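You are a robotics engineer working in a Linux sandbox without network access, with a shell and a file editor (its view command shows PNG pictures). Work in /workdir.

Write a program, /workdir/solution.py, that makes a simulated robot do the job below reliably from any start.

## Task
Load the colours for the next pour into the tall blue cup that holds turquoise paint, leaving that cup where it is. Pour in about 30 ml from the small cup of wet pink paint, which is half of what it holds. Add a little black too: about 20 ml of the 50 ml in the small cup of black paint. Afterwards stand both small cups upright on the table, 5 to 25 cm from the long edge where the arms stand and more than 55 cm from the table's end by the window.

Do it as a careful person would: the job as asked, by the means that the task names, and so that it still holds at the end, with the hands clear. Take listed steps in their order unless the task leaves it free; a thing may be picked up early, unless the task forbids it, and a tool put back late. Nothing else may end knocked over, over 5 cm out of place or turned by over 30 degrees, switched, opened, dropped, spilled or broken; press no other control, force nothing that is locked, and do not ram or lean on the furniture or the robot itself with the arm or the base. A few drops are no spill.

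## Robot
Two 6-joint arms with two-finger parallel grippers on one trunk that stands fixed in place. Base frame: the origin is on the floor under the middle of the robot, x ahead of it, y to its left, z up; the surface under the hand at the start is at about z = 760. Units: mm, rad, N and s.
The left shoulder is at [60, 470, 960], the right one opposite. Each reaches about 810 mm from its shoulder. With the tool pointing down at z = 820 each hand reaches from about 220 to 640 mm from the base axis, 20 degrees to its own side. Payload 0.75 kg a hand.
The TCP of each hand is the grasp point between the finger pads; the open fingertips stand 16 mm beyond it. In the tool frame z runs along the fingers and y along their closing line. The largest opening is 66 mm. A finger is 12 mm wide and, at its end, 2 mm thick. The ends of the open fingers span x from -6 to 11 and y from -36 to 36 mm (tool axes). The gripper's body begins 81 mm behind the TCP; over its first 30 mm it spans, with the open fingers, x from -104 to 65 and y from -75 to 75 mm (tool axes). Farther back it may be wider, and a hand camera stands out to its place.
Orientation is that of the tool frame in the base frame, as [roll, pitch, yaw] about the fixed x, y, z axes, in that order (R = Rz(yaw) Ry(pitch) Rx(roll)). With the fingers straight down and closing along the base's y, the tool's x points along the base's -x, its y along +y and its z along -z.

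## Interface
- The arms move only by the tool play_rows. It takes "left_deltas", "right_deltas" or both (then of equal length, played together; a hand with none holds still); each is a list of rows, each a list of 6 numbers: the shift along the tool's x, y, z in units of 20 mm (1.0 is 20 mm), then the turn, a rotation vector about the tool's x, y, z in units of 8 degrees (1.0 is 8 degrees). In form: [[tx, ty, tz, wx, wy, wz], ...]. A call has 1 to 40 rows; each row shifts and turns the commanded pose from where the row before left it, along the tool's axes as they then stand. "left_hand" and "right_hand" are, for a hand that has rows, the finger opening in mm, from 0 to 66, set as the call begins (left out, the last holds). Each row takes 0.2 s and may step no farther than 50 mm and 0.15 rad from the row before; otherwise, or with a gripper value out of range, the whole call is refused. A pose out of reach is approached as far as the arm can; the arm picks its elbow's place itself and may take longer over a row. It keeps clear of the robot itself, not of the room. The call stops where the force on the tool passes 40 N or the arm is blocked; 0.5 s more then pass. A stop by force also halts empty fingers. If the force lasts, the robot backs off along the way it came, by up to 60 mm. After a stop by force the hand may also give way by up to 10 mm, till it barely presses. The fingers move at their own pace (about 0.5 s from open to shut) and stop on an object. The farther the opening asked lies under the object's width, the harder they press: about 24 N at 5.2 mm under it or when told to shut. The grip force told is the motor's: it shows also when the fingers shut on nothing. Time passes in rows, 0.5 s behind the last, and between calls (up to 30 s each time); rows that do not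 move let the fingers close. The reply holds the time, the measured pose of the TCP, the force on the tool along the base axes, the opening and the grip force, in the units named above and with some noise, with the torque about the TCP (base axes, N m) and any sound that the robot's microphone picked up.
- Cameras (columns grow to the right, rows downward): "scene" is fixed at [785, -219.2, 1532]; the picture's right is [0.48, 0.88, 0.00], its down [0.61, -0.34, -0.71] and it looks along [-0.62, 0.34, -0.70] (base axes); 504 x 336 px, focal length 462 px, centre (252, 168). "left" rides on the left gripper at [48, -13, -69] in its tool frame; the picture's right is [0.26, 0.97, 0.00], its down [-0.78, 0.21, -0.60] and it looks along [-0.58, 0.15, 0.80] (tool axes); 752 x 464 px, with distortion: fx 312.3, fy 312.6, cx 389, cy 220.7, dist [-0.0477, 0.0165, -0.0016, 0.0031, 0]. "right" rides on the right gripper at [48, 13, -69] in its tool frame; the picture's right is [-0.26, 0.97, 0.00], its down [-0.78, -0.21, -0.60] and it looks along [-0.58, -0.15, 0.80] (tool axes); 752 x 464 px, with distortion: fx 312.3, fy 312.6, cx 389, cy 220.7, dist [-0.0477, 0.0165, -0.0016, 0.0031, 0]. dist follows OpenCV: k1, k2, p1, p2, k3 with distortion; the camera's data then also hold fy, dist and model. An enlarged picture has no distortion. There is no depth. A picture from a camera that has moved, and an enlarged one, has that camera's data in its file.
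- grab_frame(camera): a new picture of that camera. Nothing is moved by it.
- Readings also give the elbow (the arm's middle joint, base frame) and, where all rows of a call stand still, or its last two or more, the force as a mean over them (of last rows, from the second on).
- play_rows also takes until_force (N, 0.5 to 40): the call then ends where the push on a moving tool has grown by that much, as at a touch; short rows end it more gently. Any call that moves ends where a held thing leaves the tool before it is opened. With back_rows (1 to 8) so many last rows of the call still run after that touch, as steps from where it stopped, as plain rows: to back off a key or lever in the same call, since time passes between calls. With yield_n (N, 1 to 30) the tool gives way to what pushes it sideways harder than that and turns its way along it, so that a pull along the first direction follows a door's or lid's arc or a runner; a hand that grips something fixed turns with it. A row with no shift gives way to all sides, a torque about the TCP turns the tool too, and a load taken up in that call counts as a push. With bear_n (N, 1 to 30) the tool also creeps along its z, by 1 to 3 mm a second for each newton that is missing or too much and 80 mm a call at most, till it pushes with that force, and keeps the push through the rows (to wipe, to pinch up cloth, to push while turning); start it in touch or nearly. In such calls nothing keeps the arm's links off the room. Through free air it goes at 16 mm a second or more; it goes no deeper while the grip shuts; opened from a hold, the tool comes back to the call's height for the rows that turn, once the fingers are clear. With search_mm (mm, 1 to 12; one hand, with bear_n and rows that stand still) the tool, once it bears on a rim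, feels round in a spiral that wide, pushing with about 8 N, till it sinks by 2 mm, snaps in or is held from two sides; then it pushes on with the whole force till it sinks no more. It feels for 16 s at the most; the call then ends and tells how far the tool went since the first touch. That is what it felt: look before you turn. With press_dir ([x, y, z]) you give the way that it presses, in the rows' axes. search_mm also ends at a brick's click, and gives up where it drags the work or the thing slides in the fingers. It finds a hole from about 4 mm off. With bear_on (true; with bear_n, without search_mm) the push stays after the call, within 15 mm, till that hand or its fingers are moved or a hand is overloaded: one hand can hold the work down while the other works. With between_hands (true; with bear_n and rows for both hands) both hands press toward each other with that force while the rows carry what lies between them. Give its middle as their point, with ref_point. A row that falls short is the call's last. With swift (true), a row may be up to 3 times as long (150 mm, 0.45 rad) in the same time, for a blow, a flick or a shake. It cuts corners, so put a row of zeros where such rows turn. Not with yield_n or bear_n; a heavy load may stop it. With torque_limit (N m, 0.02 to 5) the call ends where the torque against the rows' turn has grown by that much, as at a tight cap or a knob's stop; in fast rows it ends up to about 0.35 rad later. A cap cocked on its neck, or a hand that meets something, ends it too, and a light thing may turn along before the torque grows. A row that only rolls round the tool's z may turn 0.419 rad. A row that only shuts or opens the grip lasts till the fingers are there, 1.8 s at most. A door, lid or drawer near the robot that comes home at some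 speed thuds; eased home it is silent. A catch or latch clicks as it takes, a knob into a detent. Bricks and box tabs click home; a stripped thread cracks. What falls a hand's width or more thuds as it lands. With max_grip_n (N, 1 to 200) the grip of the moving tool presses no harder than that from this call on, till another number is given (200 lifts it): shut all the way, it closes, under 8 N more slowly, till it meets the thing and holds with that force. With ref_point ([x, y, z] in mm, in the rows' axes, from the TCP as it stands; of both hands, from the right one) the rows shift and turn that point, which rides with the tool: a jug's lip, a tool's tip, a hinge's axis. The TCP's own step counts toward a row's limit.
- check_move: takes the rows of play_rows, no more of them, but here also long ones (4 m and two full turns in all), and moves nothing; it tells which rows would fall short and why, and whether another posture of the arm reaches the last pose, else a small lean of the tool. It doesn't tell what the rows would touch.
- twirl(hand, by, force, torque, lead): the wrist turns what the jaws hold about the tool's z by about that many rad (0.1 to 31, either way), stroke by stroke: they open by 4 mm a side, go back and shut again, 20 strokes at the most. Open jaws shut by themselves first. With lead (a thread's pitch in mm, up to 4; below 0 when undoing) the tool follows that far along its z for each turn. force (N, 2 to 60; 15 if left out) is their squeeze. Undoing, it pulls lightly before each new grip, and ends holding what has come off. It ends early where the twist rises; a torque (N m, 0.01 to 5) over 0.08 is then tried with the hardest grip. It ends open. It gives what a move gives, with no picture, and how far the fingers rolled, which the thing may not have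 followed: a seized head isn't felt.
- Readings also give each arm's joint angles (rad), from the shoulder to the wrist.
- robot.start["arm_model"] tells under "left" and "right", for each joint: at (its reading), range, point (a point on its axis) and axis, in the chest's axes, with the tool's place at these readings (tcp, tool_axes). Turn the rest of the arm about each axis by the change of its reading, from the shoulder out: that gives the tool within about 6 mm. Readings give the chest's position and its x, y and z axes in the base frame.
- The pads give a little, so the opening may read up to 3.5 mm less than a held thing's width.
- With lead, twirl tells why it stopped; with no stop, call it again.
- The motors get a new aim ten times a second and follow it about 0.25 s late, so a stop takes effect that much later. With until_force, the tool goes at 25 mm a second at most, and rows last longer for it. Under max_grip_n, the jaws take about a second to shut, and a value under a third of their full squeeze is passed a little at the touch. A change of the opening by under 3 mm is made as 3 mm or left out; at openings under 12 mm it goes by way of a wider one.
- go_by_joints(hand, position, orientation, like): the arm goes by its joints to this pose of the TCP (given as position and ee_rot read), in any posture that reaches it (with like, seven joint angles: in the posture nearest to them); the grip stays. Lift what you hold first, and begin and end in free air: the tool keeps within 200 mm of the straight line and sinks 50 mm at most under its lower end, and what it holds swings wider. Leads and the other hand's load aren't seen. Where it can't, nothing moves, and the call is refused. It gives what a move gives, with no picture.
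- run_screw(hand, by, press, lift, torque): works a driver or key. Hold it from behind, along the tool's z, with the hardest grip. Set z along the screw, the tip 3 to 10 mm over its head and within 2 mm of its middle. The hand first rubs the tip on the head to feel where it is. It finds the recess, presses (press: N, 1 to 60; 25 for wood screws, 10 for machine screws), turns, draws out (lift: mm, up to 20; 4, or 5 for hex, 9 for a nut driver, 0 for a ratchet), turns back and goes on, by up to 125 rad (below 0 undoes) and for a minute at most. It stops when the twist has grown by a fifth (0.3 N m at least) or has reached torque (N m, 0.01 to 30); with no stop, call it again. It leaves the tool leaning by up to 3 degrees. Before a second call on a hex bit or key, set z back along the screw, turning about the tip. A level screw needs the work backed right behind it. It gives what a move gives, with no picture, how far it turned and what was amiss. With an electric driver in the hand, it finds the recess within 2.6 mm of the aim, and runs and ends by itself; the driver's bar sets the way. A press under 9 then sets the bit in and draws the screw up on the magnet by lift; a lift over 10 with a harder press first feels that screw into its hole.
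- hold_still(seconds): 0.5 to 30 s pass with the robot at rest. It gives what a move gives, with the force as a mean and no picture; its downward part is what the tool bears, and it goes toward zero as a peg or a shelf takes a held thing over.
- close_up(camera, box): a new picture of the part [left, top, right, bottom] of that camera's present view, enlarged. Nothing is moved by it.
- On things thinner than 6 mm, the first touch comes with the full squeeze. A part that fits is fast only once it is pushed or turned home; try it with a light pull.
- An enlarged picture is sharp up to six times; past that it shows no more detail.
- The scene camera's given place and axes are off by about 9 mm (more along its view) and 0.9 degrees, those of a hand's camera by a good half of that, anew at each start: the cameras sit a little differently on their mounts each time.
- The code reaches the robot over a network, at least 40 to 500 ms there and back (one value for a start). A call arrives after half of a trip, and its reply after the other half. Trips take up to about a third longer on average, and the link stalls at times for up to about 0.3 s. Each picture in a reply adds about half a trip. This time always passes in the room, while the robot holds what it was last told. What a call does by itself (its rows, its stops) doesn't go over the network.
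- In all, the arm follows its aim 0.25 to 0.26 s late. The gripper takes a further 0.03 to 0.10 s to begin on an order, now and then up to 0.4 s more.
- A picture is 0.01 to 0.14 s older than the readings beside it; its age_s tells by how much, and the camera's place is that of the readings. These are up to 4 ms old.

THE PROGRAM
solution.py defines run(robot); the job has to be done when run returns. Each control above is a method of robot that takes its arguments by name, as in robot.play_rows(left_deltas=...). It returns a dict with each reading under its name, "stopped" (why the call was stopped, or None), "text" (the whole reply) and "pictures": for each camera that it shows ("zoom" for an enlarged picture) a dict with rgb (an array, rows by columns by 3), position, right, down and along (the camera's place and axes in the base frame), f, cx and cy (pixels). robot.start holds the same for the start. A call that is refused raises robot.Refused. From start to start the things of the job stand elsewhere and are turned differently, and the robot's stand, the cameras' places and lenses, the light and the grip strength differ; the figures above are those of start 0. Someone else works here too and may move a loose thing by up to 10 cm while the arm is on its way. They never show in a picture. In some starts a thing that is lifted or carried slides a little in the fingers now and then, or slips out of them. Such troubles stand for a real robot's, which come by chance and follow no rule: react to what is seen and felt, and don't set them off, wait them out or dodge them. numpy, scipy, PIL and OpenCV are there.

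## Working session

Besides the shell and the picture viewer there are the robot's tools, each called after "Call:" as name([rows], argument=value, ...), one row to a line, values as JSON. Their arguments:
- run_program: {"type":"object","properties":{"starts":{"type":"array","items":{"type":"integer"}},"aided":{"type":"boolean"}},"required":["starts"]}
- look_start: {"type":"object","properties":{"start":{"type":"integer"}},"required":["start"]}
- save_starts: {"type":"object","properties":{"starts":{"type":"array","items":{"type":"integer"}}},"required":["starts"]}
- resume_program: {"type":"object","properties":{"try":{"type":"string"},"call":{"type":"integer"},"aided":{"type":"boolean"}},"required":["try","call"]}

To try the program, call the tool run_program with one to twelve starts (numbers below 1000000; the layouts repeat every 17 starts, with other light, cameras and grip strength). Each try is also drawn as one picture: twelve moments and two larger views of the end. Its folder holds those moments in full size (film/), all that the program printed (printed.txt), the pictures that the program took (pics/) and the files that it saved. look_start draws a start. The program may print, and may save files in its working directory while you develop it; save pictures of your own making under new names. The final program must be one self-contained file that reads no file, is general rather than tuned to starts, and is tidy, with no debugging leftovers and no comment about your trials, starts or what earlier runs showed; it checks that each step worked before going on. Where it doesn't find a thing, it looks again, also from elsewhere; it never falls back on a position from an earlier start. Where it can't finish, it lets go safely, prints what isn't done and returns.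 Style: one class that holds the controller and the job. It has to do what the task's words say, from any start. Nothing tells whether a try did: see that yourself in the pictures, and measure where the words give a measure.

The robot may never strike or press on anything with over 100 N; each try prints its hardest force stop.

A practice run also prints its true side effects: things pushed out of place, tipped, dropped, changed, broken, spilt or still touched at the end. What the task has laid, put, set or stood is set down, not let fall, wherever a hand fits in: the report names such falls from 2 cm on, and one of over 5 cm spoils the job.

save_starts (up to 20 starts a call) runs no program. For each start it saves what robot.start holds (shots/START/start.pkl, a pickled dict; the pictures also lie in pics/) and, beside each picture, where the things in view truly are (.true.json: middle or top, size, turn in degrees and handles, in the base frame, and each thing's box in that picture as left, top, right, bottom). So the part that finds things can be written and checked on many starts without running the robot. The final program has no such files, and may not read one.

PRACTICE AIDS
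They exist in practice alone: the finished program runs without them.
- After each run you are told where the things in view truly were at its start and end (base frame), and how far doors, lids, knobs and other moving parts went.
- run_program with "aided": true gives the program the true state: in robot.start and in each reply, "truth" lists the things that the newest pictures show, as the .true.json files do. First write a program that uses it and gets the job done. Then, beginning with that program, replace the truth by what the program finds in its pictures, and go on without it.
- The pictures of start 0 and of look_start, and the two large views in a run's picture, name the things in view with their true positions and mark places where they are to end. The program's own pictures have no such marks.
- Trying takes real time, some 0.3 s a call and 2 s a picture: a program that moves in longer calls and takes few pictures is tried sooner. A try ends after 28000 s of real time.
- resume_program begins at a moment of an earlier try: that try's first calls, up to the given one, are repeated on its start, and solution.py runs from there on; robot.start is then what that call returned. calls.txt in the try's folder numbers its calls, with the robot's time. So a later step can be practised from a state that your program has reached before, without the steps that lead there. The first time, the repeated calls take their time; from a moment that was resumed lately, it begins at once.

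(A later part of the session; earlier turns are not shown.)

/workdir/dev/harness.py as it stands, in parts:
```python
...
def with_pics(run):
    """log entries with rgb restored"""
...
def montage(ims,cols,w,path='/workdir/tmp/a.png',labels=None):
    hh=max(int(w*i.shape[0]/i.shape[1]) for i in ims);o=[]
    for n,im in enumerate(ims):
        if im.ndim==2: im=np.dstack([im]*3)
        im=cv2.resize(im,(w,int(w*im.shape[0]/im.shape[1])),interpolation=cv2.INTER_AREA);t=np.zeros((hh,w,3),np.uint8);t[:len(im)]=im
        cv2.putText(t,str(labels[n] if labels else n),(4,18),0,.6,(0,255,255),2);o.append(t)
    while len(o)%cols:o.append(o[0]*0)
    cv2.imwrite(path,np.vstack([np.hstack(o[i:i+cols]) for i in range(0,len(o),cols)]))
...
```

```bash
cd /workdir; cat dev/p4_job.py dev/harness.py solution.py dev/f.py dev/fric.py dev/m.py
```

```text
    # ------------------------------------------------------------------ the job

    def survey(self):
        """Finds the cups, the table's edge and end, and what stands in the way."""
        views = [self.view(self.robot.start["pictures"]["scene"], "scene")]
        self.find_cups(views, ("blue", "pink"))
        self.find_edge(views[0], self.rims["blue"])
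        views += self.lookout(0, ("left", "right"), (0, 0.6, -0.6))
        self.find_cups(views, ("white", "black"))
        more = self.lookout(self.on_table(self.rims["black"])[0] - 300, ("right",), (0, 0.6, -0.6))
        length, self.table.end = max((self.find_end(view) for view in more), key=lambda end: end[0])
        self.map_clutter(views + more)

    def take(self, kind):
        """Grips a standing cup and lifts it."""
        _, grip, yaw, *_ = self.plan_pick(kind)[0]
        hand, yaw = grip.hand, np.array(yaw)
        self.make_way(hand)
        places, axes = self.approach(grip, self.rims[kind], yaw)
        self.swing(hand, places[0], axes[0], grip.branch)
        self.follow(hand, places[1], axes[1])
        view = self.look(hand)
        sure, rim = self.spot(view, kind, self.rims[kind], 130)
        rim = self.fit_rim(view, kind, rim, np.eye(3), 10)[0]
        self.log("spot", sure, rim - self.rims[kind])
        places, axes = self.approach(grip, rim, yaw)
        self.follow(hand, places[2], axes[2], speed=70.0)
        cup = self.read_standing(self.look(hand), kind, rim)
        place = self.pose(hand)[0]
        self.level[hand] = cup.lean.T @ self.level[hand]
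        rim = place + (cup.rim - place) @ cup.lean
        self.log("standing", cup.sure, cup.paint, np.degrees(Rotation.from_matrix(cup.lean).as_rotvec()), rim - self.rims[kind])
        shift = rim - self.rims[kind]
        self.shift += shift * [1, 1, 0]
        self.table.origin += shift * [1, 1, 0]
        for other in self.rims:
            self.rims[other] = self.rims[other] + shift
        places, axes = self.approach(grip, rim, yaw)
        self.follow(hand, places[3], axes[3], speed=50.0)
        self.settle(hand, places[3], axes[3])
        self.follow(hand, places[4], axes[4], speed=30.0)
        self.settle(hand, places[4], axes[4])
        self.log("at cup", self.pose(hand)[0] - places[4])
        self.fingers(hand, 0, 7)
        place, facing = self.pose(hand)
        frame = self.turn(2, yaw)
        grip.place, grip.axes = (place - rim) @ frame, frame.T @ facing
        view = self.look(hand)
        self.track(grip, view)
        seen = self.read_held(grip, view, 10, 80)
        self.log("held", self.state[hand + "_width"], self.state[hand + "_gripper_force"], self.held(grip)[0] - rim, grip.oval, seen.paint, seen.slope, seen.sure)
        self.held_at_first.setdefault(kind, seen.paint)
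        self.grip = grip
        places, axes = self.carry(grip, rim, yaw, rim, yaw)
        self.follow(hand, places[0], axes[0], speed=60.0)
        return rim, yaw

    def put_down(self, grip, home):
        hand = grip.hand
        self.track(grip, self.look(hand))
        _, rim, yaw = self.plan_place(grip, home)
        start, frame = self.held(grip)
        self.follow(hand, *self.carry(grip, start, np.arctan2(frame[1, 0], frame[0, 0]), rim, yaw))
        frame = self.turn(2, yaw)
        self.follow(hand, *self.holding(grip, rim + 25 * UP, frame), speed=70.0)
        self.track(grip, self.look(hand))
        self.settle(hand, *self.holding(grip, rim + 12 * UP, frame), within=3.0)
        self.follow(hand, *self.holding(grip, rim - 3 * UP, frame), speed=15.0)
        self.log("down", self.held(grip)[0] - rim, self.state[hand + "_ft_force"])
        self.fingers(hand, OPEN)
        self.grip = None
        rim = self.held(grip)[0]
        places, axes = self.approach(grip, rim, np.array(yaw))
        self.follow(hand, places[3:1:-1], axes[3:1:-1], speed=40.0)
        cup = self.read_standing(self.look(hand), grip.kind, rim)
        self.log("stands", cup.sure, cup.paint, cup.rim - rim, self.on_table(cup.rim) - [self.table.end, 0])
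        self.rims[grip.kind] = cup.rim
        self.follow(hand, places[1::-1], axes[1::-1])

    def log(self, *words):
        pass
import sys,glob,pickle,json;sys.path.insert(0,'/workdir/dev')
import numpy as np,cv2
from core import *
from exp import Log,load
NAMES={'pink':'used cup with dried pink paint','black':'small paint cup','blue':'blue rinsing cup','white':'white mixing cup'}
def note(T,r):
    for t in r.get('truth',[]): T[t['name']]=t
def true_rim(T,k):
    return np.array(T[NAMES[k]]['centre'],float)+UP*CUPS[k][2]/2
def true_table(T):
    e=T['table front edge'];a=np.radians(e['yaw']+90);n=np.array([np.cos(a),np.sin(a),0]);t=np.cross(UP,n)
    return SimpleNamespace(origin=np.array(e['top'])-135*n-1150*t,axes=np.array([t,n]),end=0.)
def with_pics(run):
    """log entries with rgb restored"""
    run=glob.glob(f'/workdir/runs/{run}*')[0] if not run.startswith('/') else run
    L=load(run);fs=[f for f in sorted(glob.glob(run+'/pics/*.png')) if not f.split('/')[-1].startswith('000')];i=0
    for n,name,kw,d in L:
        for c,p in d['pictures'].items():
            if n==0: f=f'{run}/pics/000_{c}.png'
            else: f=fs[i];i+=1;assert f.endswith(c+'.png'),(f,c)
            p['rgb']=cv2.imread(f)[...,::-1].copy();p['file']=f
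        if not d['pictures']: del d['pictures']
    return L
def draw(j,v,curves,k=1):
    im=cv2.resize(np.ascontiguousarray(np.clip(v.image[...,::-1],0,255).astype(np.uint8)),None,fx=k,fy=k,interpolation=cv2.INTER_CUBIC)
    for X,col in curves:
        for u in j.project(v,X).reshape(-1,2):
            cv2.circle(im,tuple(int(x) for x in (u+.5)*k),1,col,-1)
    return im
def montage(ims,cols,w,path='/workdir/tmp/a.png',labels=None):
    hh=max(int(w*i.shape[0]/i.shape[1]) for i in ims);o=[]
    for n,im in enumerate(ims):
        if im.ndim==2: im=np.dstack([im]*3)
        im=cv2.resize(im,(w,int(w*im.shape[0]/im.shape[1])),interpolation=cv2.INTER_AREA);t=np.zeros((hh,w,3),np.uint8);t[:len(im)]=im
        cv2.putText(t,str(labels[n] if labels else n),(4,18),0,.6,(0,255,255),2);o.append(t)
    while len(o)%cols:o.append(o[0]*0)
    cv2.imwrite(path,np.vstack([np.hstack(o[i:i+cols]) for i in range(0,len(o),cols)]))
def fmt(w):
    if isinstance(w,(float,np.floating)): return '%.2f'%w
    if isinstance(w,np.ndarray): return np.array2string(w,precision=2 if np.abs(w).max()<2 else 1,suppress_small=True)
    return str(w)
class Dev(PaintLoader):
    def __init__(s,robot):
        s.T={};note(s.T,robot.start);super().__init__(Log(robot));s.saved=0
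    def act(s,name,**kw):
        r=super().act(name,**kw);note(s.T,r);return r
    def log(s,*w): print(s.robot.n,s.state['clock'],*[fmt(x) for x in w])
    def truth(s,k):
        t=s.T.get(NAMES[k]);return (np.array(t['centre']),t['tilt']) if t else None
    def zoom(s,cam,P,mm):
        v=s.view(s.robot.start['pictures']['scene'],'scene') if cam=='scene' else s.look(cam)
        u=s.project(v,P);k=mm*v.focal[0]/np.linalg.norm(P-v.place);h,w=v.image.shape[:2]
        return s.act('close_up',camera=cam,box=[int(x) for x in (max(0,u[0]-1.5*k),max(0,u[1]-k),min(w,u[0]+1.5*k),min(h,u[1]+k))])
    def save(s,v,curves):
        cv2.imwrite(f'fit{s.robot.n:03d}.png',draw(s,v,curves))
import sys;sys.path.insert(0,'/workdir/dev')
from harness import *
def read(j,grip,tag):
    v=j.look(grip.hand);j.track(grip,v);r=j.read_held(grip,v,10,75);rim,fr=j.held(grip)
    j.log(tag,'ml',r.paint,'sure',r.sure,'tilt seen',np.degrees(np.arctan(np.hypot(*r.slope))),'read',np.degrees(np.arccos(fr[2,2])),'true',j.truth(grip.kind)[1],'mid err',rim-fr[:,2]*CUPS[grip.kind][2]/2-j.truth(grip.kind)[0],grip.place,grip.oval)
    j.save(v,[(r.loop[::2],(0,255,0)),(rim+j.ring(np.zeros(3),CUPS[grip.kind][0],48)*[1+grip.oval,1-grip.oval,1]@fr.T,(0,255,255))]);return v,r
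def run(robot):
    j=Dev(robot);j.survey();j.log('survey',j.rims,j.table.end,j.mount,j.mount_sure)
    for kind in ('pink','black'):
        home,yaw=j.take(kind);g=j.grip;h=g.hand
        _,_,turn,side=j.plan_pour(g,home,np.array([yaw]),np.ones(1));j.log(h,'yaw',np.degrees([yaw,turn,side]))
        blue=j.rims['blue'];j.follow(h,*j.carry(g,home,yaw,blue-CUPS[kind][0]*j.heading(turn+side),turn))
        read(j,g,'carried')
        peek=np.radians(-50 if h=='left' else 50)
        P,A=j.pouring(g,blue,turn,peek,np.radians([0,25]));j.follow(h,P+15*UP,A,speed=60,spin=20)
        v,r=read(j,g,'peek');b=j.blue_beside(g,v);j.log('blue',b-blue if b is not None else None,j.debug,blue-true_rim(j.T,'blue'))
        if b is not None: blue=b
        j.follow(h,P[0]+15*UP,A[0],speed=60,spin=20);read(j,g,'back')
        last=0;goal=j.held_at_first[kind]-AMOUNTS[kind];end=np.degrees(j.tilt_keeping(kind,goal))
        for th in (end-20,end-10,end-6,end-3,end,end+2,end-20,0):
            P,A=j.pouring(g,blue,turn,side,np.radians(np.linspace(last,th,6)));last=th
            j.follow(h,P if th==end-20 else P[1:],A if th==end-20 else A[1:],speed=60,spin=20 if th<end-12 else 8)
            j.log('lip err',j.pose(h)[0]-P[-1]);read(j,g,'%.0f'%th)
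            if th>end-12: j.zoom('scene',blue+20*UP,70)
        j.wait(3);read(j,g,'later')
        j.put_down(g,home)
    j.park(h)
import sys;sys.path.insert(0,'/workdir/dev')
from harness import *
run=glob.glob(f'/workdir/runs/{sys.argv[1]}*')[0];cols=int(sys.argv[2]);w=int(sys.argv[3]);lo,hi=map(int,sys.argv[4:6])
fs=[f for f in sorted(glob.glob(run+'/fit*.png')) if lo<=int(f[-7:-4])<=hi]
montage([cv2.imread(f) for f in fs],cols,w,labels=[f[-7:-4] for f in fs])
import sys;sys.path.insert(0,'/workdir/dev')
from harness import *
np.set_printoptions(precision=0,suppress=True,linewidth=220,formatter={'float':lambda x:'%5.0f'%x})
def data(run):
    L=load(run);j=PaintLoader(SimpleNamespace(start=L[0][3]));cmd={h:j.reading(h) for h in ('left','right')};out=[]
    for n,nm,kw,d in L[1:]:
        if nm not in ('go_by_joints','play_rows'): continue
        h=kw.get('hand') or ('left' if 'left_deltas' in kw else 'right');q0=j.inverse(h,*j.reading(h),j.branch(h));j.state.update(d);br=j.branch(h)
        Q=[j.inverse(h,*cmd[h],br)]
        if nm=='go_by_joints': cmd[h]=(np.array(kw['position']),Rotation.from_euler('xyz',kw['orientation']).as_matrix());Q.append(j.inverse(h,*cmd[h],br))
        else:
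            p,R=cmd[h]
            for r in kw[h+'_deltas']:
                p=p+R@np.array(r[:3])*20;R=R@Rotation.from_rotvec(np.radians(8*np.array(r[3:]))).as_matrix();Q.append(j.inverse(h,p,R,br))
            cmd[h]=(p,R)
        if d['stopped'] or 'out of reach' in d['text']: cmd[h]=j.reading(h)
        out.append(SimpleNamespace(n=n,name=nm,hand=h,Q=np.array(Q),q0=q0,q=j.inverse(h,*j.reading(h),br),width=d[h+'_width'],raw=d[h+'_joint angles'],j=j))
    return out
if __name__=='__main__':
  for o in data(glob.glob(f'/workdir/runs/{sys.argv[1]}*')[0]):
    print('%3d'%o.n,o.name[0],o.hand[0],'%2d'%len(o.Q),'lead',1000*(o.Q[-1]-o.q),'moved',1000*(o.q-o.q0),'last cmd',1000*(o.Q[-1]-o.Q[-2]),'q',np.degrees(o.q))
import sys,cv2,numpy as np,glob
# usage: m.py run cols width n1 n2 ...
run=glob.glob(f'runs/{sys.argv[1]}*')[0];cols=int(sys.argv[2]);w=int(sys.argv[3]);ims=[]
fs=sorted(glob.glob(run+'/pics/*.png'))
for n in sys.argv[4:]:
    f=[x for x in fs if x.split('/')[-1].startswith(n.zfill(3))][0]
    im=cv2.imread(f);im=cv2.resize(im,(w,int(w*im.shape[0]/im.shape[1])),interpolation=cv2.INTER_AREA)
    o=np.zeros((int(w*.667)+1,w,3),np.uint8);o[:im.shape[0]]=im[:o.shape[0]];cv2.putText(o,n,(4,18),0,.6,(0,255,255),2);ims.append(o)
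while len(ims)%cols: ims.append(ims[0]*0)
cv2.imwrite('tmp/a.png',np.vstack([np.hstack(ims[i:i+cols]) for i in range(0,len(ims),cols)]))
```

```bash
cd /workdir; cat dev/exp.py; cat runs/010_start0/printed.txt | cut -c1-260; ls runs/010_start0 | head -50; python dev/f.py 010 4 470 0 200; python dev/fric.py 010 | cut -c1-200
```

```text
import pickle,numpy as np
from kin import *
np.set_printoptions(precision=1,suppress=True,linewidth=200)
class Log:
    def __init__(s,robot):
        s.r=robot;s.start=robot.start;s.Refused=robot.Refused;s.n=0;s.f=open('log.pkl','wb');s.put('start',{},robot.start)
    def put(s,name,kw,r):
        d={k:v for k,v in r.items() if k!='pictures'};d['pictures']={c:{k:v for k,v in p.items() if k!='rgb'} for c,p in r.get('pictures',{}).items()}
        pickle.dump((s.n,name,kw,d),s.f);s.f.flush()
    def __getattr__(s,name):
        def call(**kw):
            s.n+=1;r=getattr(s.r,name)(**kw);s.put(name,kw,r);return r
        return call
def load(path):
    f=open(path+'/log.pkl','rb');o=[]
    while True:
        try:o.append(pickle.load(f))
        except EOFError:return o
class Exp:
    def __init__(s,robot):
        s.robot=Log(robot);s.st=dict(robot.start);s.cmd={h:s.pose(h) for h in SH};s.T={}
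        s.note(robot.start)
    def note(s,r):
        s.st.update(r)
        for t in r.get('truth',[]): s.T[t['name']]={k:t.get(k) for k in t if k not in ('name','size','box','foot_top_z')}
        if r.get('stopped'): print('STOP',r['stopped'])
        if 'out of reach' in r['text']: raise SystemExit([l for l in r['text'].split('\n') if 'out of reach' in l])
        return r
    def pose(s,h): return np.array(s.st[h+'_position']),Rot.from_euler('xyz',s.st[h+'_ee_rot']).as_matrix()
    def joints(s,h,P,R,br):
        q,_=ik(h,P,R,br)
        s.note(s.robot.go_by_joints(hand=h,position=list(map(float,P)),orientation=list(map(float,Rot.from_matrix(R).as_euler('xyz'))),like=like(h,q)))
        s.cmd[h]=(P,R);s.rep(h,P,R)
    def rep(s,h,P,R):
        p,r=s.pose(h);print(s.robot.n,s.st['clock'],'err',p-P,np.degrees(Rot.from_matrix(r@R.T).as_rotvec()),'F',s.st[h+'_ft_force'],s.st[h+'_width'],s.st[h+'_gripper_force'])
    def go(s,h,poses,mm=20,deg=5,still=0,**kw):
        rows=[];p,r=s.cmd[h]
        for P,R in poses:
            w=Rot.from_matrix(r.T@R).as_rotvec();n=max(1,int(np.ceil(max(np.linalg.norm(P-p)/mm,np.degrees(np.linalg.norm(w))/deg))))
            d=(P-p)/n
            for k in range(n):
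                rows.append([float(v) for v in (*(r.T@d/20),*(np.degrees(w/n)/8))]);r=r@Rot.from_rotvec(w/n).as_matrix()
            p,r=P,R
        rows+=[[0.]*6]*still
        for k in range(0,len(rows),40): s.note(s.robot.play_rows(**{h+'_deltas':rows[k:k+40]},**kw))
        s.cmd[h]=(p,r);s.rep(h,p,r)
    def shot(s,c): return s.note(s.robot.grab_frame(camera=c))['pictures'][c]
    def zoom(s,c,box): return s.note(s.robot.close_up(camera=c,box=[int(v) for v in box]))['pictures']['zoom']
    def scene_zoom(s,P,mm):
        c=s.robot.start['pictures']['scene'];d=P-c['position'];z=d@c['along'];u=c['cx']+c['f']*d@c['right']/z;v=c['cy']+c['f']*d@c['down']/z;k=mm*c['f']/z
        return s.zoom('scene',[max(0,u-1.5*k),max(0,v-k),min(504,u+1.5*k),min(336,v+k)])
14 21.9 survey {'blue': array([436.4, 115.6, 870. ]), 'pink': array([320.8, 367.2, 820. ]), 'white': array([626.8,  57.8, 855. ]), 'black': array([331. , -81.6, 815. ])} -766.50 {'left': array([-5.3,  2.3,  9. ]), 'right': array([-0.8,  3.2, -2.5])} {'left': n
18 29.2 spot 0.97 [ 19.  -14.6   9. ]
20 31.6 standing 0.92 54.61 [-1.6  2.7  0. ] [ 23.3 -11.2   6. ]
26 39.7 at cup [ 0.05 -0.65  0.04]
28 42.5 held 51.00 8.10 [-0.17  0.19 -1.39] 0.02 59.32 [-0.01 -0.01] 0.95
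29 46.4 left yaw [-112.5 -110.   -15. ]
31 50.1 carried ml 59.59 sure 0.91 tilt seen 1.16 read 0.26 true 2 mid err [3.  2.5 7.1] [ -0.5  -0.3 -31.6] 0.03
33 53.2 peek ml 57.78 sure 0.88 tilt seen 22.97 read 24.06 true 26 mid err [1.7 3.4 3.5] [ -0.4  -0.3 -31.9] 0.03
33 53.2 blue [-9.1  5.6 -1.7] (np.float32(0.375), np.float64(0.3819444444444444)) [12.7 -4.6  6. ]
35 56.1 back ml 52.72 sure 0.80 tilt seen 6.12 read 0.49 true 1 mid err [3.7 2.2 6.6] [ -0.1  -0.6 -31.5] 0.03
36 59.8 lip err [ -0.1   0.5 -10.2]
37 59.8 36 ml 57.92 sure 0.73 tilt seen 33.11 read 36.13 true 37 mid err [0.5 3.  0.8] [ -0.7  -0.2 -31.6] 0.03
38 62.5 lip err [-0.39 -0.04  0.93]
39 62.5 46 ml 55.64 sure 0.75 tilt seen 42.67 read 46.32 true 48 mid err [ 0.   4.1 -1. ] [ -0.5  -0.5 -32. ] 0.03
41 64.6 lip err [-0.42  1.25 -0.87]
42 64.6 50 ml 51.89 sure 0.62 tilt seen 46.25 read 50.25 true 51 mid err [-0.7  4.  -1.4] [ -0.7  -0.2 -32.4] 0.03
44 66.5 lip err [-0.85 -0.45 -1.33]
45 66.5 53 ml 45.19 sure 0.70 tilt seen 51.01 read 53.02 true 54 mid err [ 0.1  7.1 -1.4] [  1.3   0.1 -30.4] 0.01
47 68.5 lip err [ 0.31  0.29 -0.63]
48 68.5 56 ml 38.68 sure 0.73 tilt seen 54.19 read 56.45 true 58 mid err [-0.2  7.2 -1.2] [  0.8   0.1 -30.9] 0.01
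50 70.4 lip err [-0.46 -0.08  0.09]
51 70.4 58 ml 33.13 sure 0.72 tilt seen 54.60 read 58.28 true 59 mid err [-0.3  5.3 -1.9] [ -0.9  -0.2 -32. ] 0.03
53 73.1 lip err [ -1.4   0.5 -11.4]
54 73.1 36 ml 31.82 sure 0.85 tilt seen 37.82 read 36.38 true 37 mid err [0.4 4.7 1. ] [  1.1   0.  -30.7] 0.01
55 76.4 lip err [ 0.1  2.2 -1.1]
56 76.4 0 ml 27.98 sure 0.89 tilt seen 8.58 read 0.19 true 2 mid err [3.3 2.4 7. ] [ -0.1  -0.1 -31.5] 0.02
58 80.5 later ml 24.23 sure 0.80 tilt seen 9.99 read 0.37 true 2 mid err [3.8 1.7 6.9] [ -0.2  -0.2 -31.7] 0.03
64 90.8 down [ 1.99  0.83 -1.  ] [-11.9, 1.1, 6.7]
67 95.4 stands 0.89 18.67 [0.93 0.2  0.91] [1020.9  108.8]
71 103.0 spot 1.05 [-17.9   3.7   2.6]
73 105.8 standing 0.94 43.32 [-5.4  4.1  0. ] [-9.1  8.5 -0.1]
81 116.0 at cup [ 0.97  0.69 -1.08]
83 119.2 held 44.10 8.90 [-0.1 -5.3  0.3] 0.01 48.13 [-0.03  0.03] 0.80
84 122.9 left yaw [-90. -90. -15.]
86 126.5 carried ml 50.09 sure 0.79 tilt seen 4.64 read 0.30 true 2 mid err [4.2 2.2 4. ] [ -7.2   1.4 -25.7] -0.01
88 129.4 peek ml 52.65 sure 0.85 tilt seen 20.21 read 24.44 true 23 mid err [2.6 3.5 0. ] [ -7.2   1.6 -26.4] -0.01
88 129.4 blue [ 4.   4.6 -2. ] (np.float32(0.2638889), np.float64(0.2847222222222222)) [3.6 3.9 6. ]
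90 132.3 back ml 48.35 sure 0.71 tilt seen 1.92 read 0.22 true 3 mid err [4.5 1.  5.9] [ -7.9   0.6 -27.3] 0.01
91 135.8 lip err [-0.16  0.21 -0.47]
92 135.8 32 ml 51.37 sure 0.74 tilt seen 26.62 read 32.41 true 32 mid err [1.3 2.4 0.5] [ -8.1   0.6 -27.5] 0.01
93 138.5 lip err [ 0.51 -0.02 -0.61]
94 138.5 42 ml 50.03 sure 0.67 tilt seen 35.16 read 42.31 true 42 mid err [ 0.3  3.  -1.3] [ -8.5   0.6 -27.5] 0.01
96 140.6 lip err [ 0.6  -1.01 -0.51]
97 140.6 46 ml 45.10 sure 0.56 tilt seen 40.51 read 46.47 true 46 mid err [ 0.2  4.9 -1.6] [ -7.5   0.9 -26.3] -0.01
99 142.5 lip err [ 0.67 -0.77 -0.49]
100 142.5 49 ml 39.97 sure 0.52 tilt seen 43.40 read 49.39 true 49 mid err [ 0.6  4.  -1.6] [ -8.3   0.6 -27.4] 0.01
102 144.4 lip err [-0.7  -0.25 -0.32]
103 144.4 52 ml 39.17 sure 0.49 tilt seen 47.75 read 52.23 true 52 mid err [-0.2  3.7 -2.2] [ -8.4   0.7 -27.4] 0.01
105 146.7 lip err [ 1.38 -0.37 -1.07]
106 146.7 54 ml 44.46 sure 0.45 tilt seen 51.96 read 54.91 true 56 mid err [-0.4  4.3 -3.4] [ -9.6   0.7 -30.6] -0.01
108 149.9 lip err [ -0.6  -0.4 -10.1]
109 149.9 32 ml 74.11 sure 0.37 tilt seen 27.69 read 32.56 true 38 mid err [-4.3  3.6 -5.9] [-13.3   6.9 -31.8] 0.02
110 153.0 lip err [ 0.35  0.86 -1.69]
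111 153.0 0 ml 73.82 sure 0.41 tilt seen 11.11 read 0.55 true 9 mid err [-2.3 -1.9 -0.4] [-14.5   7.3 -33.8] 0.00
113 157.2 later ml 74.78 sure 0.46 tilt seen 10.14 read 0.57 true 8 mid err [-2.7 -1.8 -1.1] [-14.5   7.8 -33.5] 0.01
119 168.6 down [ 2.2  0.9 -2.9] [-10.8, -4.1, 4.5]
122 173.2 stands 0.93 30.37 [12.1  3.  -2.3] [1144.5  177.4]
calls.txt
film
film.png
fit031.png
fit033.png
fit035.png
fit037.png
fit039.png
fit042.png
fit045.png
fit048.png
fit051.png
fit054.png
fit056.png
fit058.png
fit086.png
fit088.png
fit090.png
fit092.png
fit094.png
fit097.png
fit100.png
fit103.png
fit106.png
fit109.png
fit111.png
fit113.png
log.pkl
pics
printed.txt
solution.py
  1 g r  2 lead [   -4   -28     5    -2    -3    -6] moved [-1071  -862   943     2   -67 -1067] last cmd [-1075  -889   948     1   -70 -1073] q [    0   -24   105     0   100     0]
  2 g l  2 lead [   -4     1   -17     0     0    -4] moved [ -827   232  -216     0    -9  -844] last cmd [ -831   231  -232    -1   -10  -848] q [  -72     4    76    -0   101   -73]
  4 p l  7 lead [    0   -19    -4    -0     3     0] moved [    7     7    -2   -14    -7  -602] last cmd [    1    -2     2    -1    -1   -60] q [  -71     5    76    -1   100  -107]
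  6 p l 11 lead [   -3   -32    -3    -1    -1     3] moved [  -12    -1     6    29     8  1200] last cmd [   -1    -1     1     1    -1    67] q [  -72     5    76     1   101   -38]
  8 g l  2 lead [    6   -21     3    -1    -2     5] moved [ 1252  -505   504   -15    -5   667] last cmd [ 1262  -495   509   -14    -6   669] q [   -0   -24   105     0   100    -0]
  9 g r  2 lead [    3   -16     1     3     5     0] moved [  598  -225   136    -4    71   582] last cmd [  602  -220   140    -0    81   585] q [   34   -37   113    -0   105    34]
 11 p r  7 lead [    5   -15    -0    -4    -2    -1] moved [    5    -6     3    -4     2  -599] last cmd [    1    -1     0    -1    -1   -60] q [   35   -37   113    -0   105    -1]
 13 p r 11 lead [   -1     0    -9     1    -5     4] moved [  -16    -1    -2    14     1  1193] last cmd [   -1     0    -0     1    -0    66] q [   34   -38   113     0   105    68]
 15 g r  2 lead [   -4     5   -14    -2    -3    -3] moved [ -584   205  -124    -6   -76 -1176] last cmd [ -587   210  -130    -8   -74 -1184] q [    0   -26   106     0   100     0]
 16 g l  2 lead [    4     1     0   -10    -0    -4] moved [   88   295    14  -576   -15 -1087] last cmd [   90   313    18  -586   -16 -1092] q [    5    -8   106   -33    99   -62]
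 17 p l  8 lead [    3    -1     4    -6    -5     6] moved [    5   144   266   -10  -339   220] last cmd [    0    18    17    -4   -29    19] q [    5     1   121   -34    80   -50]
 19 p l  9 lead [   -1     1    -9    -5    -1     7] moved [  -33   238    17   -61  -230   136] last cmd [   -2    19    -6    -5   -15    10] q [    3    14   122   -37    67   -42]
 21 p l  8 lead [    4    -1    -7    -8    -6     4] moved [   33   205   -47   -35   -59   114] last cmd [    3    17    -5    -3    -4     8] q [    5    26   120   -39    63   -35]
 22 p l  3 lead [    1   -11     4    -4    -3    -1] moved [    2     1     6    -6    -7    -4] last cmd [   -0    -4     7    -1    -2    -4] q [    5    26   120   -39    63   -36]
 23 p l  3 lead [   -3   -19    -4     2     9     1] moved [   -0     0    14     4    -2     0] last cmd [   -2    -4     2     4     4     1] q [    5    26   121   -39    63   -36]
 24 p l  3 lead [   -5   -23   -10    -4     5     2] moved [   -0    -1   -15     5     9    -1] last cmd [   -1    -2    -7    -0     3     0] q [    5    26   120   -39    63   -36]
 25 p l  7 lead [   -3   -34     5    -7    -2    -3] moved [  -72    -1    46   -58   -54    -4] last cmd [   -7    -1     5    -6    -5    -1] q [    1    26   123   -42    60   -36]
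 26 p l  3 lead [    0   -35     5    -4    -2     1] moved [    2    -9     5    -6    -0    -5] last cmd [    2    -5     3    -1    -0    -0] q [    1    25   123   -42    60   -36]
 27 p l  8 lead [   -1   -32     3    -5     0    -1] moved [    2    -3     2     2    -3     2] last cmd [    0     0     0     0     0     0] q [    1    25   123   -42    60   -36]
 29 p l 15 lead [   -2   -36   -11     4     6    -5] moved [   -1  -353  -114   107   363  -311] last cmd [   -0   -10    -8     2    15   -11] q [    1     5   117   -36    81   -54]
 30 p l 16 lead [   -6    -2   -21     2     3    -8] moved [ -454   537  -844   -89   -50  -560] last cmd [  -11    28   -50     3     8   -24] q [  -25    36    68   -41    78   -86]
 32 p l 11 lead [   -6   -49     1     1    -7    -0] moved [ -116   -86   107   292  -343    -5] last cmd [   -8   -12    16    23   -28    -5] q [  -31    31    74   -25    58   -86]
 34 p l  9 lead [    3   -10   -10   -10    -0     1] moved [   93   163  -229  -286   364   -49] last cmd [    6    12   -15   -20    23    -7] q [  -26    40    61   -41    79   -89]
 36 p l 14 lead [   -6   -45   -15     8     1    -9] moved [ -184  -145   166   650  -152  -244] last cmd [  -13     1    -2    38     4   -20] q [  -37    32    71    -4    71  -103]
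 38 p l  9 lead [   -4   -10   -11     6    -2    -4] moved [  -70   -10   -16   196    25  -110] last cmd [   -5     3    -1    14     2    -7] q [  -41    31    70     8    72  -109]
 41 p l  5 lead [   -5    -5   -11     5     4    -4] moved [  -25     6     8    74    -0   -37] last cmd [   -5     2    -2    12     3    -7] q [  -42    32    70    12    72  -111]
 44 p l  4 lead [   -5    -6   -17     9     7    -2] moved [  -21    10    -5    52     7   -30] last cmd [   -5     2    -1    14     3    -8] q [  -43    32    70    15    72  -113]
 47 p l  5 lead [   -4    -9   -11     6     0    -5] moved [  -25    17   -16    62    21   -30] last cmd [   -4     2    -0    10     2    -5] q [  -45    33    69    18    74  -115]
 50 p l  4 lead [   -3    -7    -8     4     5     1] moved [  -13     1     6    35     1   -24] last cmd [   -3     4    -2     9     3    -5] q [  -45    33    69    20    74  -116]
 53 p l  8 lead [    6   -45    -1    -7    -3     7] moved [  152   -22    26  -414   -53   227] last cmd [   13    -1     2   -37    -2    19] q [  -37    32    71    -3    71  -103]
 55 p l 12 lead [    2    -5    -2   -10     5     3] moved [  203    54    48  -675    65   353] last cmd [    8     7     3   -32     7    16] q [  -25    35    74   -42    74   -83]
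 60 p l 15 lead [    6   -31     3    -2     3     7] moved [  454  -424   642    94   109   465] last cmd [   24   -10    14     9     9    20] q [    1    11   110   -37    81   -56]
 61 p l 11 lead [    5    -5     7    -7    -1     3] moved [    2   257    94   -78  -282   241] last cmd [    0    17     1    -6   -14    14] q [    1    25   116   -41    64   -43]
 63 p l  4 lead [   -1    -6     0    -3     2    -1] moved [   -0    42    13   -22   -36    34] last cmd [   -1    10     1    -4    -8     7] q [    1    28   117   -42    62   -41]
 64 p l  7 lead [   -5    -0   -11    -8    -5     9] moved [    0    36   -14    -7   -22    20] last cmd [   -0     4    -1    -1    -3     2] q [    1    30   116   -43    61   -39]
 65 p l  5 lead [   -4    -1   -10    -8    -2     8] moved [   -1     0    -2     0    -3     2] last cmd [    0     0     0     0     0     0] q [    1    30   116   -43    61   -39]
 66 p l 13 lead [   -4   -39    -7    -1     1     1] moved [   55  -113   -57    90   170  -107] last cmd [   -1    -9    -2     2     8    -7] q [    4    23   112   -38    71   -45]
 68 p l 13 lead [   -3   -23   -21    -6    10     1] moved [  -19  -353  -317    24   507  -403] last cmd [   -0    -5   -27    -4    26   -19] q [    3     3    94   -36   100   -69]
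 69 g l  2 lead [   -3    -5   -16     1    -6    -7] moved [-1012   402  -568   225  -639 -1239] last cmd [-1013   420  -562   232  -655 -1247] q [  -55    26    62   -23    63  -140]
 70 p l  8 lead [   -2    -5    -2    -5    -3     7] moved [   -5   159   114   -89  -272   147] last cmd [   -0    17     2    -9   -19    13] q [  -55    35    68   -29    47  -131]
 72 p l  9 lead [   -4   -11     8    -8    -9     2] moved [  -15    60   212  -165  -232   218] last cmd [   -1     6    12   -16   -15    19] q [  -56    39    80   -38    34  -119]
 74 p l  8 lead [    5    -5     3   -12    -1    10] moved [   59   108    67  -420   -54   416] last cmd [    5    11     3   -35     4    36] q [  -53    45    84   -62    31   -95]
 75 p l  3 lead [    4   -11    -4   -17     0    18] moved [    2     1   -15     0    12    -2] last cmd [    0    -2    -8    -2     5     3] q [  -53    45    83   -62    32   -95]
 76 p l  3 lead [    1   -19    -0    -6    -0     3] moved [    0    -1    10   -16    -7    23] last cmd [   -1    -4     6    -2    -4     4] q [  -53    45    84   -63    31   -94]
 77 p l  7 lead [   -3    -6   -18    11    -0   -12] moved [  -33    67  -122    85    14  -124] last cmd [   -3     7   -13    10     2   -13] q [  -54    49    77   -58    32  -101]
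 78 p l  3 lead [    0   -16    -5    -4    -9     6] moved [   -1     2   -13    21     1   -24] last cmd [    1    -4     0     3    -4    -3] q [  -54    49    76   -57    32  -102]
 79 p l  3 lead [    4   -24     8   -12    -6    13] moved [   -0     0     4    -8   -10    10] last cmd [    2    -4     7    -8    -4     9] q [  -54    49    76   -57    32  -101]
 80 p l  3 lead [    2   -28     2     4     5    -8] moved [    4     0    15   -23     0    28] last cmd [    1    -2     4    -4     5     4] q [  -54    49    77   -59    32  -100]
 81 p l  3 lead [   -2   -31   -13    -4     4     2] moved [   -0    -1    -9    25     5   -32] last cmd [   -2    -2    -7     8     2   -11] q [  -54    49    77   -57    32  -102]
 82 p l  8 lead [   -1   -30    -8    -5     1     4] moved [   -1    -0    -5     1     4    -2] last cmd [    0     0     0     0     0     0] q [  -54    49    77   -57    32  -102]
 84 p l 14 lead [    3   -54    -5    -6    -6     3] moved [    7  -224   -76   310   227  -380] last cmd [    0    -7    -8    10    12   -14] q [  -54    36    72   -39    45  -124]
 85 p l 16 lead [    6   -31    -8    -1     2     6] moved [  516  -216   324  -168   250   559] last cmd [   21    12    -8     4    15    14] q [  -24    24    91   -49    59   -92]
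 87 p l 10 lead [   -4   -45     5     5   -11    -3] moved [ -134   -35   -34   469  -218  -243] last cmd [  -11    -7     6    43   -17   -23] q [  -32    22    89   -22    47  -105]
 89 p l  9 lead [    4    -8   -13    -9     6     3] moved [  129   101   -68  -447   241   201] last cmd [    8     8    -4   -27    18     8] q [  -25    27    85   -48    61   -94]
 91 p l 13 lead [   -5    -7   -15     7     2    -8] moved [ -166   -23  -108   679    93  -438] last cmd [  -12     6   -14    37    16   -23] q [  -34    26    79    -9    66  -119]
 93 p l  9 lead [   -6    -6   -17     7     9    -4] moved [  -66    38   -76   186    89  -115] last cmd [   -5     3    -6    13     7    -7] q [  -38    28    74     2    71  -126]
 96 p l  5 lead [   -4   -10   -10     6     5    -2] moved [  -28    24   -40    70    49   -34] last cmd [   -5     4    -6    11     8    -6] q [  -40    30    72     6    74  -128]
 99 p l  4 lead [   -4   -10   -10     6     4    -1] moved [  -21    21   -33    48    37   -25] last cmd [   -5     5    -7    12     8    -6] q [  -41    31    70     8    76  -129]
102 p l  4 lead [   -4    -6   -16    11     5    -6] moved [  -17    10   -12    43    30   -15] last cmd [   -5     8   -10    12    10    -6] q [  -42    31    69    11    78  -130]
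105 p l  4 lead [   -3   -14    -6     2    -0     1] moved [  -15    23   -30    44    29   -20] last cmd [   -4     4    -5     8     7    -3] q [  -43    33    68    13    79  -131]
108 p l  8 lead [    4   -47     4    -0    -4     2] moved [  153   -99   202  -396  -244   218] last cmd [   13    -6    15   -38   -17    24] q [  -34    27    79    -9    65  -119]
110 p l 11 lead [    4    -8     9   -17     1     7] moved [  195     0   191  -703  -117   527] last cmd [    8     6     9   -42     8    33] q [  -23    27    90   -49    59   -88]
115 p l 21 lead [    7    -5    -6     0     2    12] moved [  799  -116   129   214   488   540] last cmd [   21     8   -13     9    15    12] q [   23    20    98   -37    87   -57]
116 p l 11 lead [    5    -3     0    -6    -1     5] moved [    6   237    86   -40  -251   212] last cmd [    0    16     1    -3   -12    11] q [   24    34   103   -40    72   -45]
118 p l  5 lead [    2    -6    -3    -6    -3     9] moved [    0    44    -1    -8   -28    17] last cmd [   -0     7    -2    -1    -5     3] q [   24    36   103   -40    71   -44]
119 p l  7 lead [    0    -7    -5    -7    -4    13] moved [   -1    38   -13    -7   -27    23] last cmd [   -0     4    -1    -1    -3     3] q [   23    39   102   -40    69   -43]
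120 p l  5 lead [   -1    -7    -5   -13    -9    -3] moved [    2     1    -1     6     5    16] last cmd [    0     0     0     0     0     0] q [   24    39   102   -40    70   -42]
121 p l 13 lead [   -0   -41     3    -2     6     4] moved [   46  -100   -40    59   140   -96] last cmd [   -1    -8    -1     1     7    -6] q [   26    33    99   -37    78   -48]
123 p l 13 lead [    3   -33   -14    -9     7     1] moved [  -19  -330  -289   -15   467  -366] last cmd [   -0    -5   -26    -5    25   -20] q [   25    14    83   -38   104   -69]
124 g l  2 lead [   -3   -19     1     2    -3     6] moved [ -435  -670   387   654   -68  1190] last cmd [ -441  -656   402   666   -78  1195] q [    0   -24   105    -0   100    -0]
```

View /workdir/tmp/a.png

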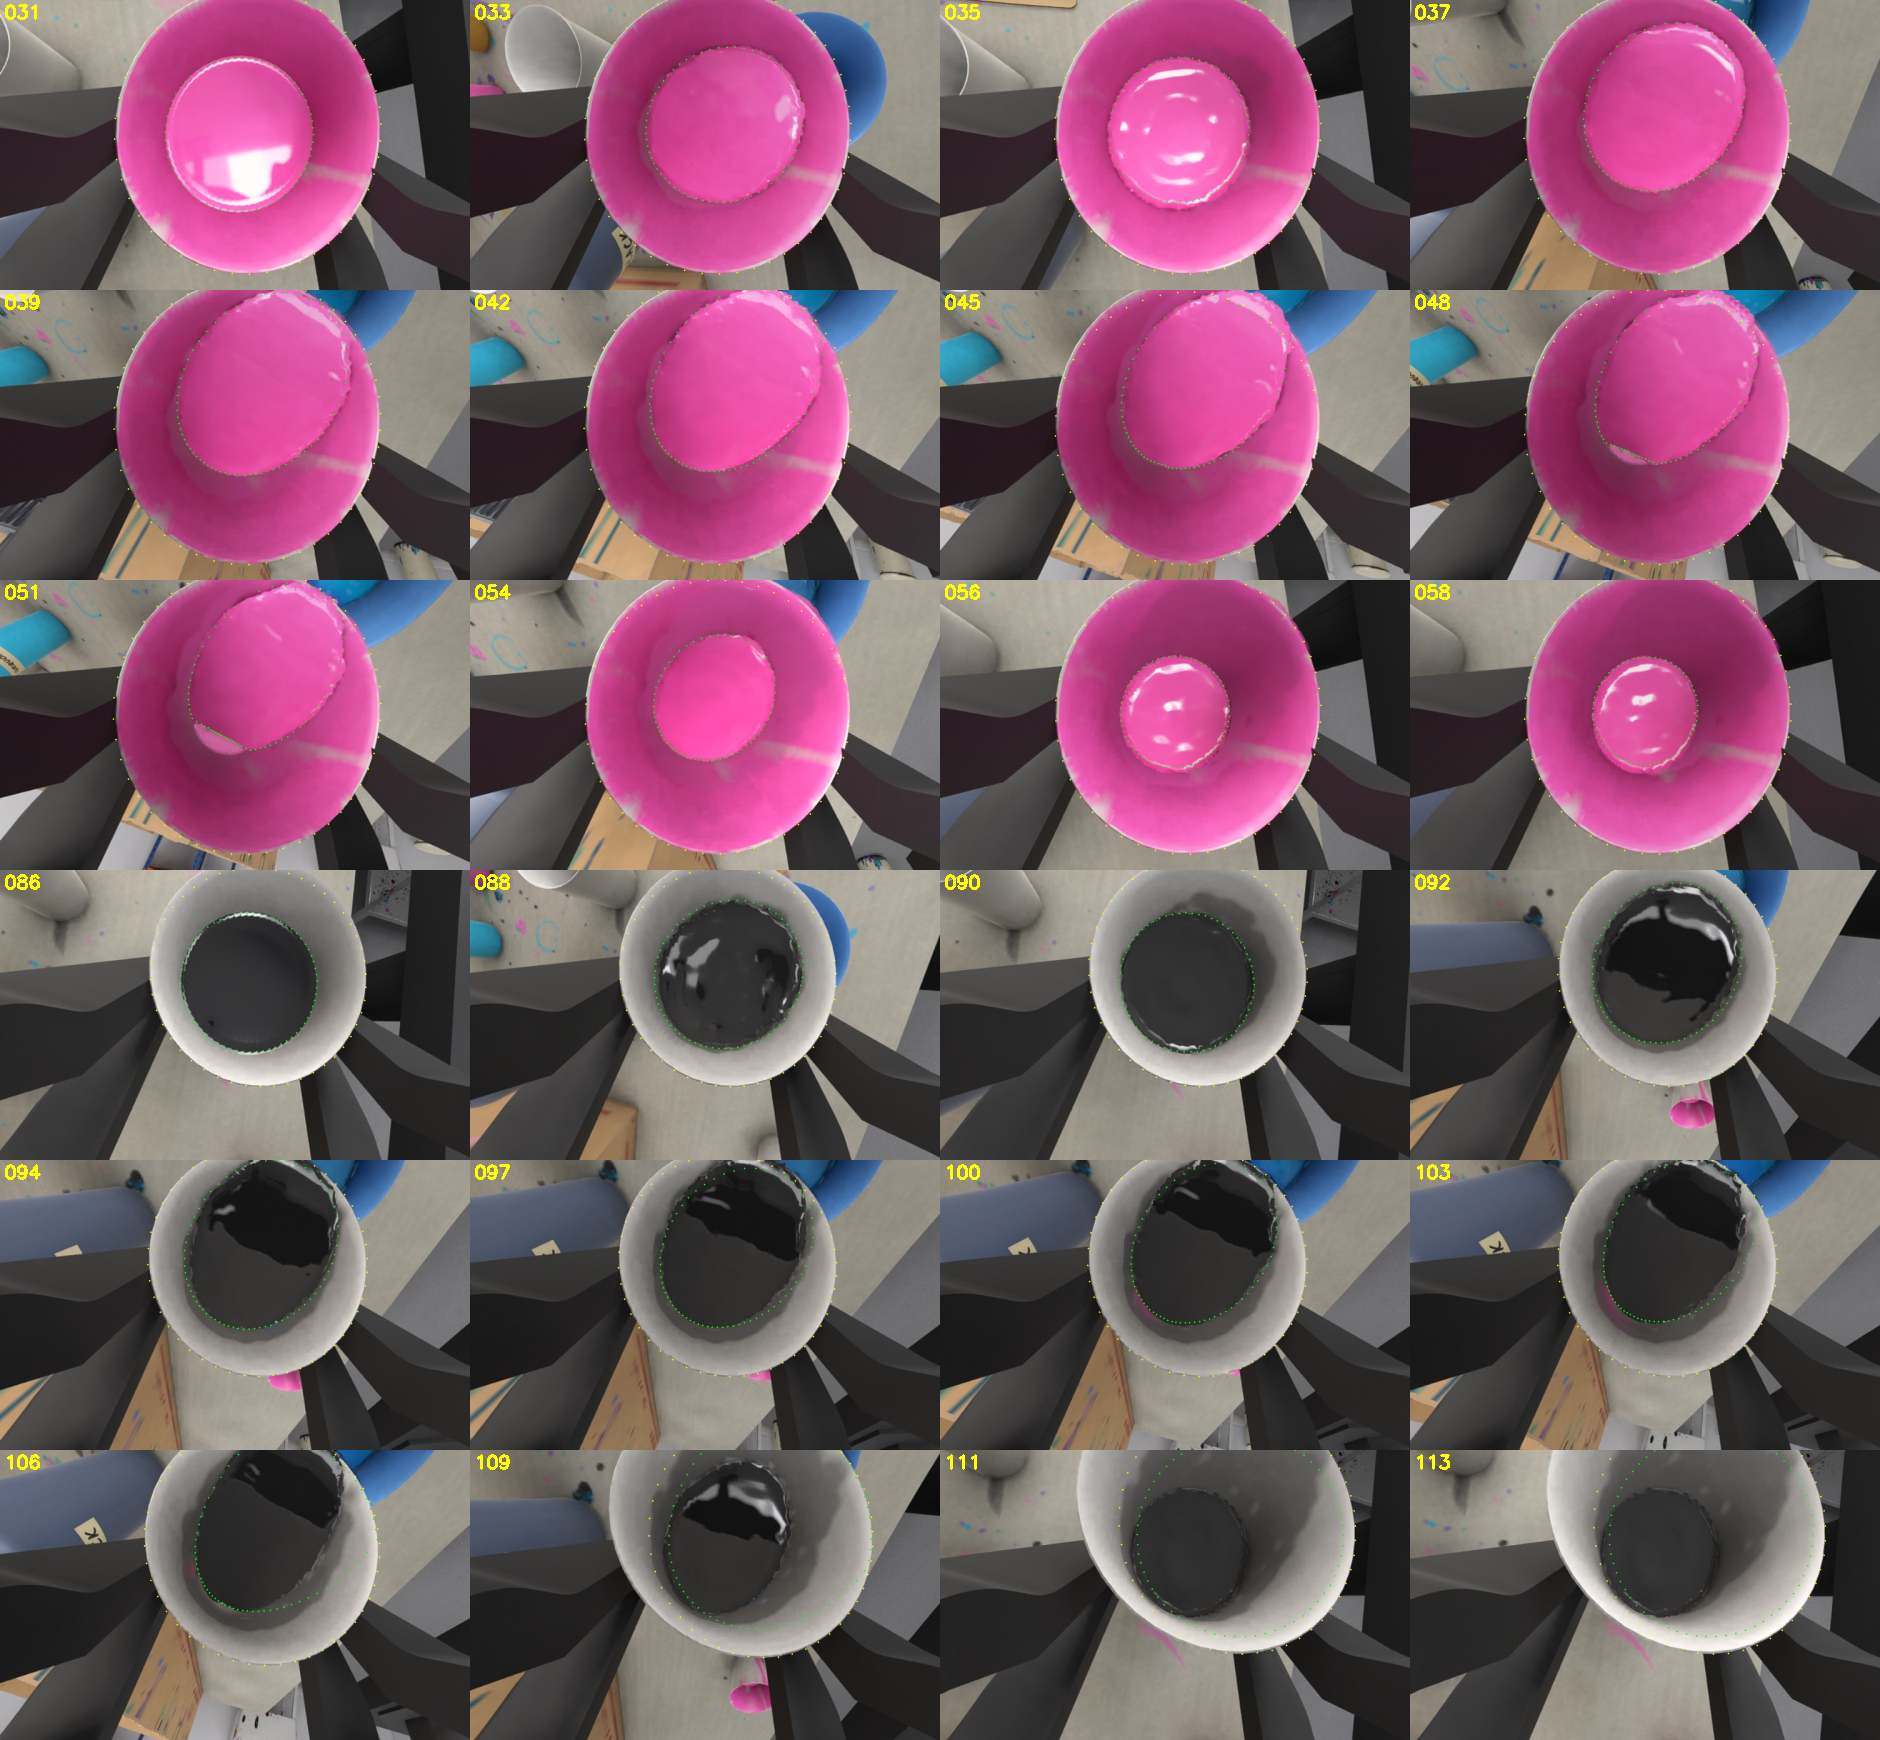

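```bash
cd /workdir; ls runs/010_start0/pics/*.png | xargs -n1 basename | tr '\n' ' '; cat > tmp/u1.py <<'E'
import sys;sys.path.insert(0,'/workdir/dev')
from harness import *
L=with_pics('010');ims=[];lab=[]
for n,nm,kw,d in L:
    if n in (28,35,58,62,83,90,113,117) :
        im=list(d['pictures'].values())[0]['rgb'][40:400,200:560,::-1];ims.append(cv2.resize(im,None,fx=2,fy=2,interpolation=cv2.INTER_CUBIC));lab.append(n)
montage(ims,4,500,labels=lab)
E
python tmp/u1.py
```

```text
000_left.png 000_right.png 000_scene.png 003_left.png 006_left.png 008_left.png 012_right.png 014_right.png 017_right.png 022_left.png 024_left.png 034_left.png 038_left.png 041_left.png 043_left.png 046_left.png 048_left.png 049_zoom.png 051_left.png 052_zoom.png 055_left.png 056_zoom.png 058_left.png 059_zoom.png 062_left.png 063_zoom.png 065_left.png 068_left.png 070_left.png 071_left.png 075_left.png 081_left.png 086_left.png 089_left.png 101_left.png 105_left.png 107_left.png 109_left.png 112_left.png 114_left.png 115_zoom.png 117_left.png 118_zoom.png 120_left.png 121_zoom.png 124_left.png 125_zoom.png 127_left.png 128_zoom.png 130_left.png 133_left.png 135_left.png 136_left.png 140_left.png 146_left.png 
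```

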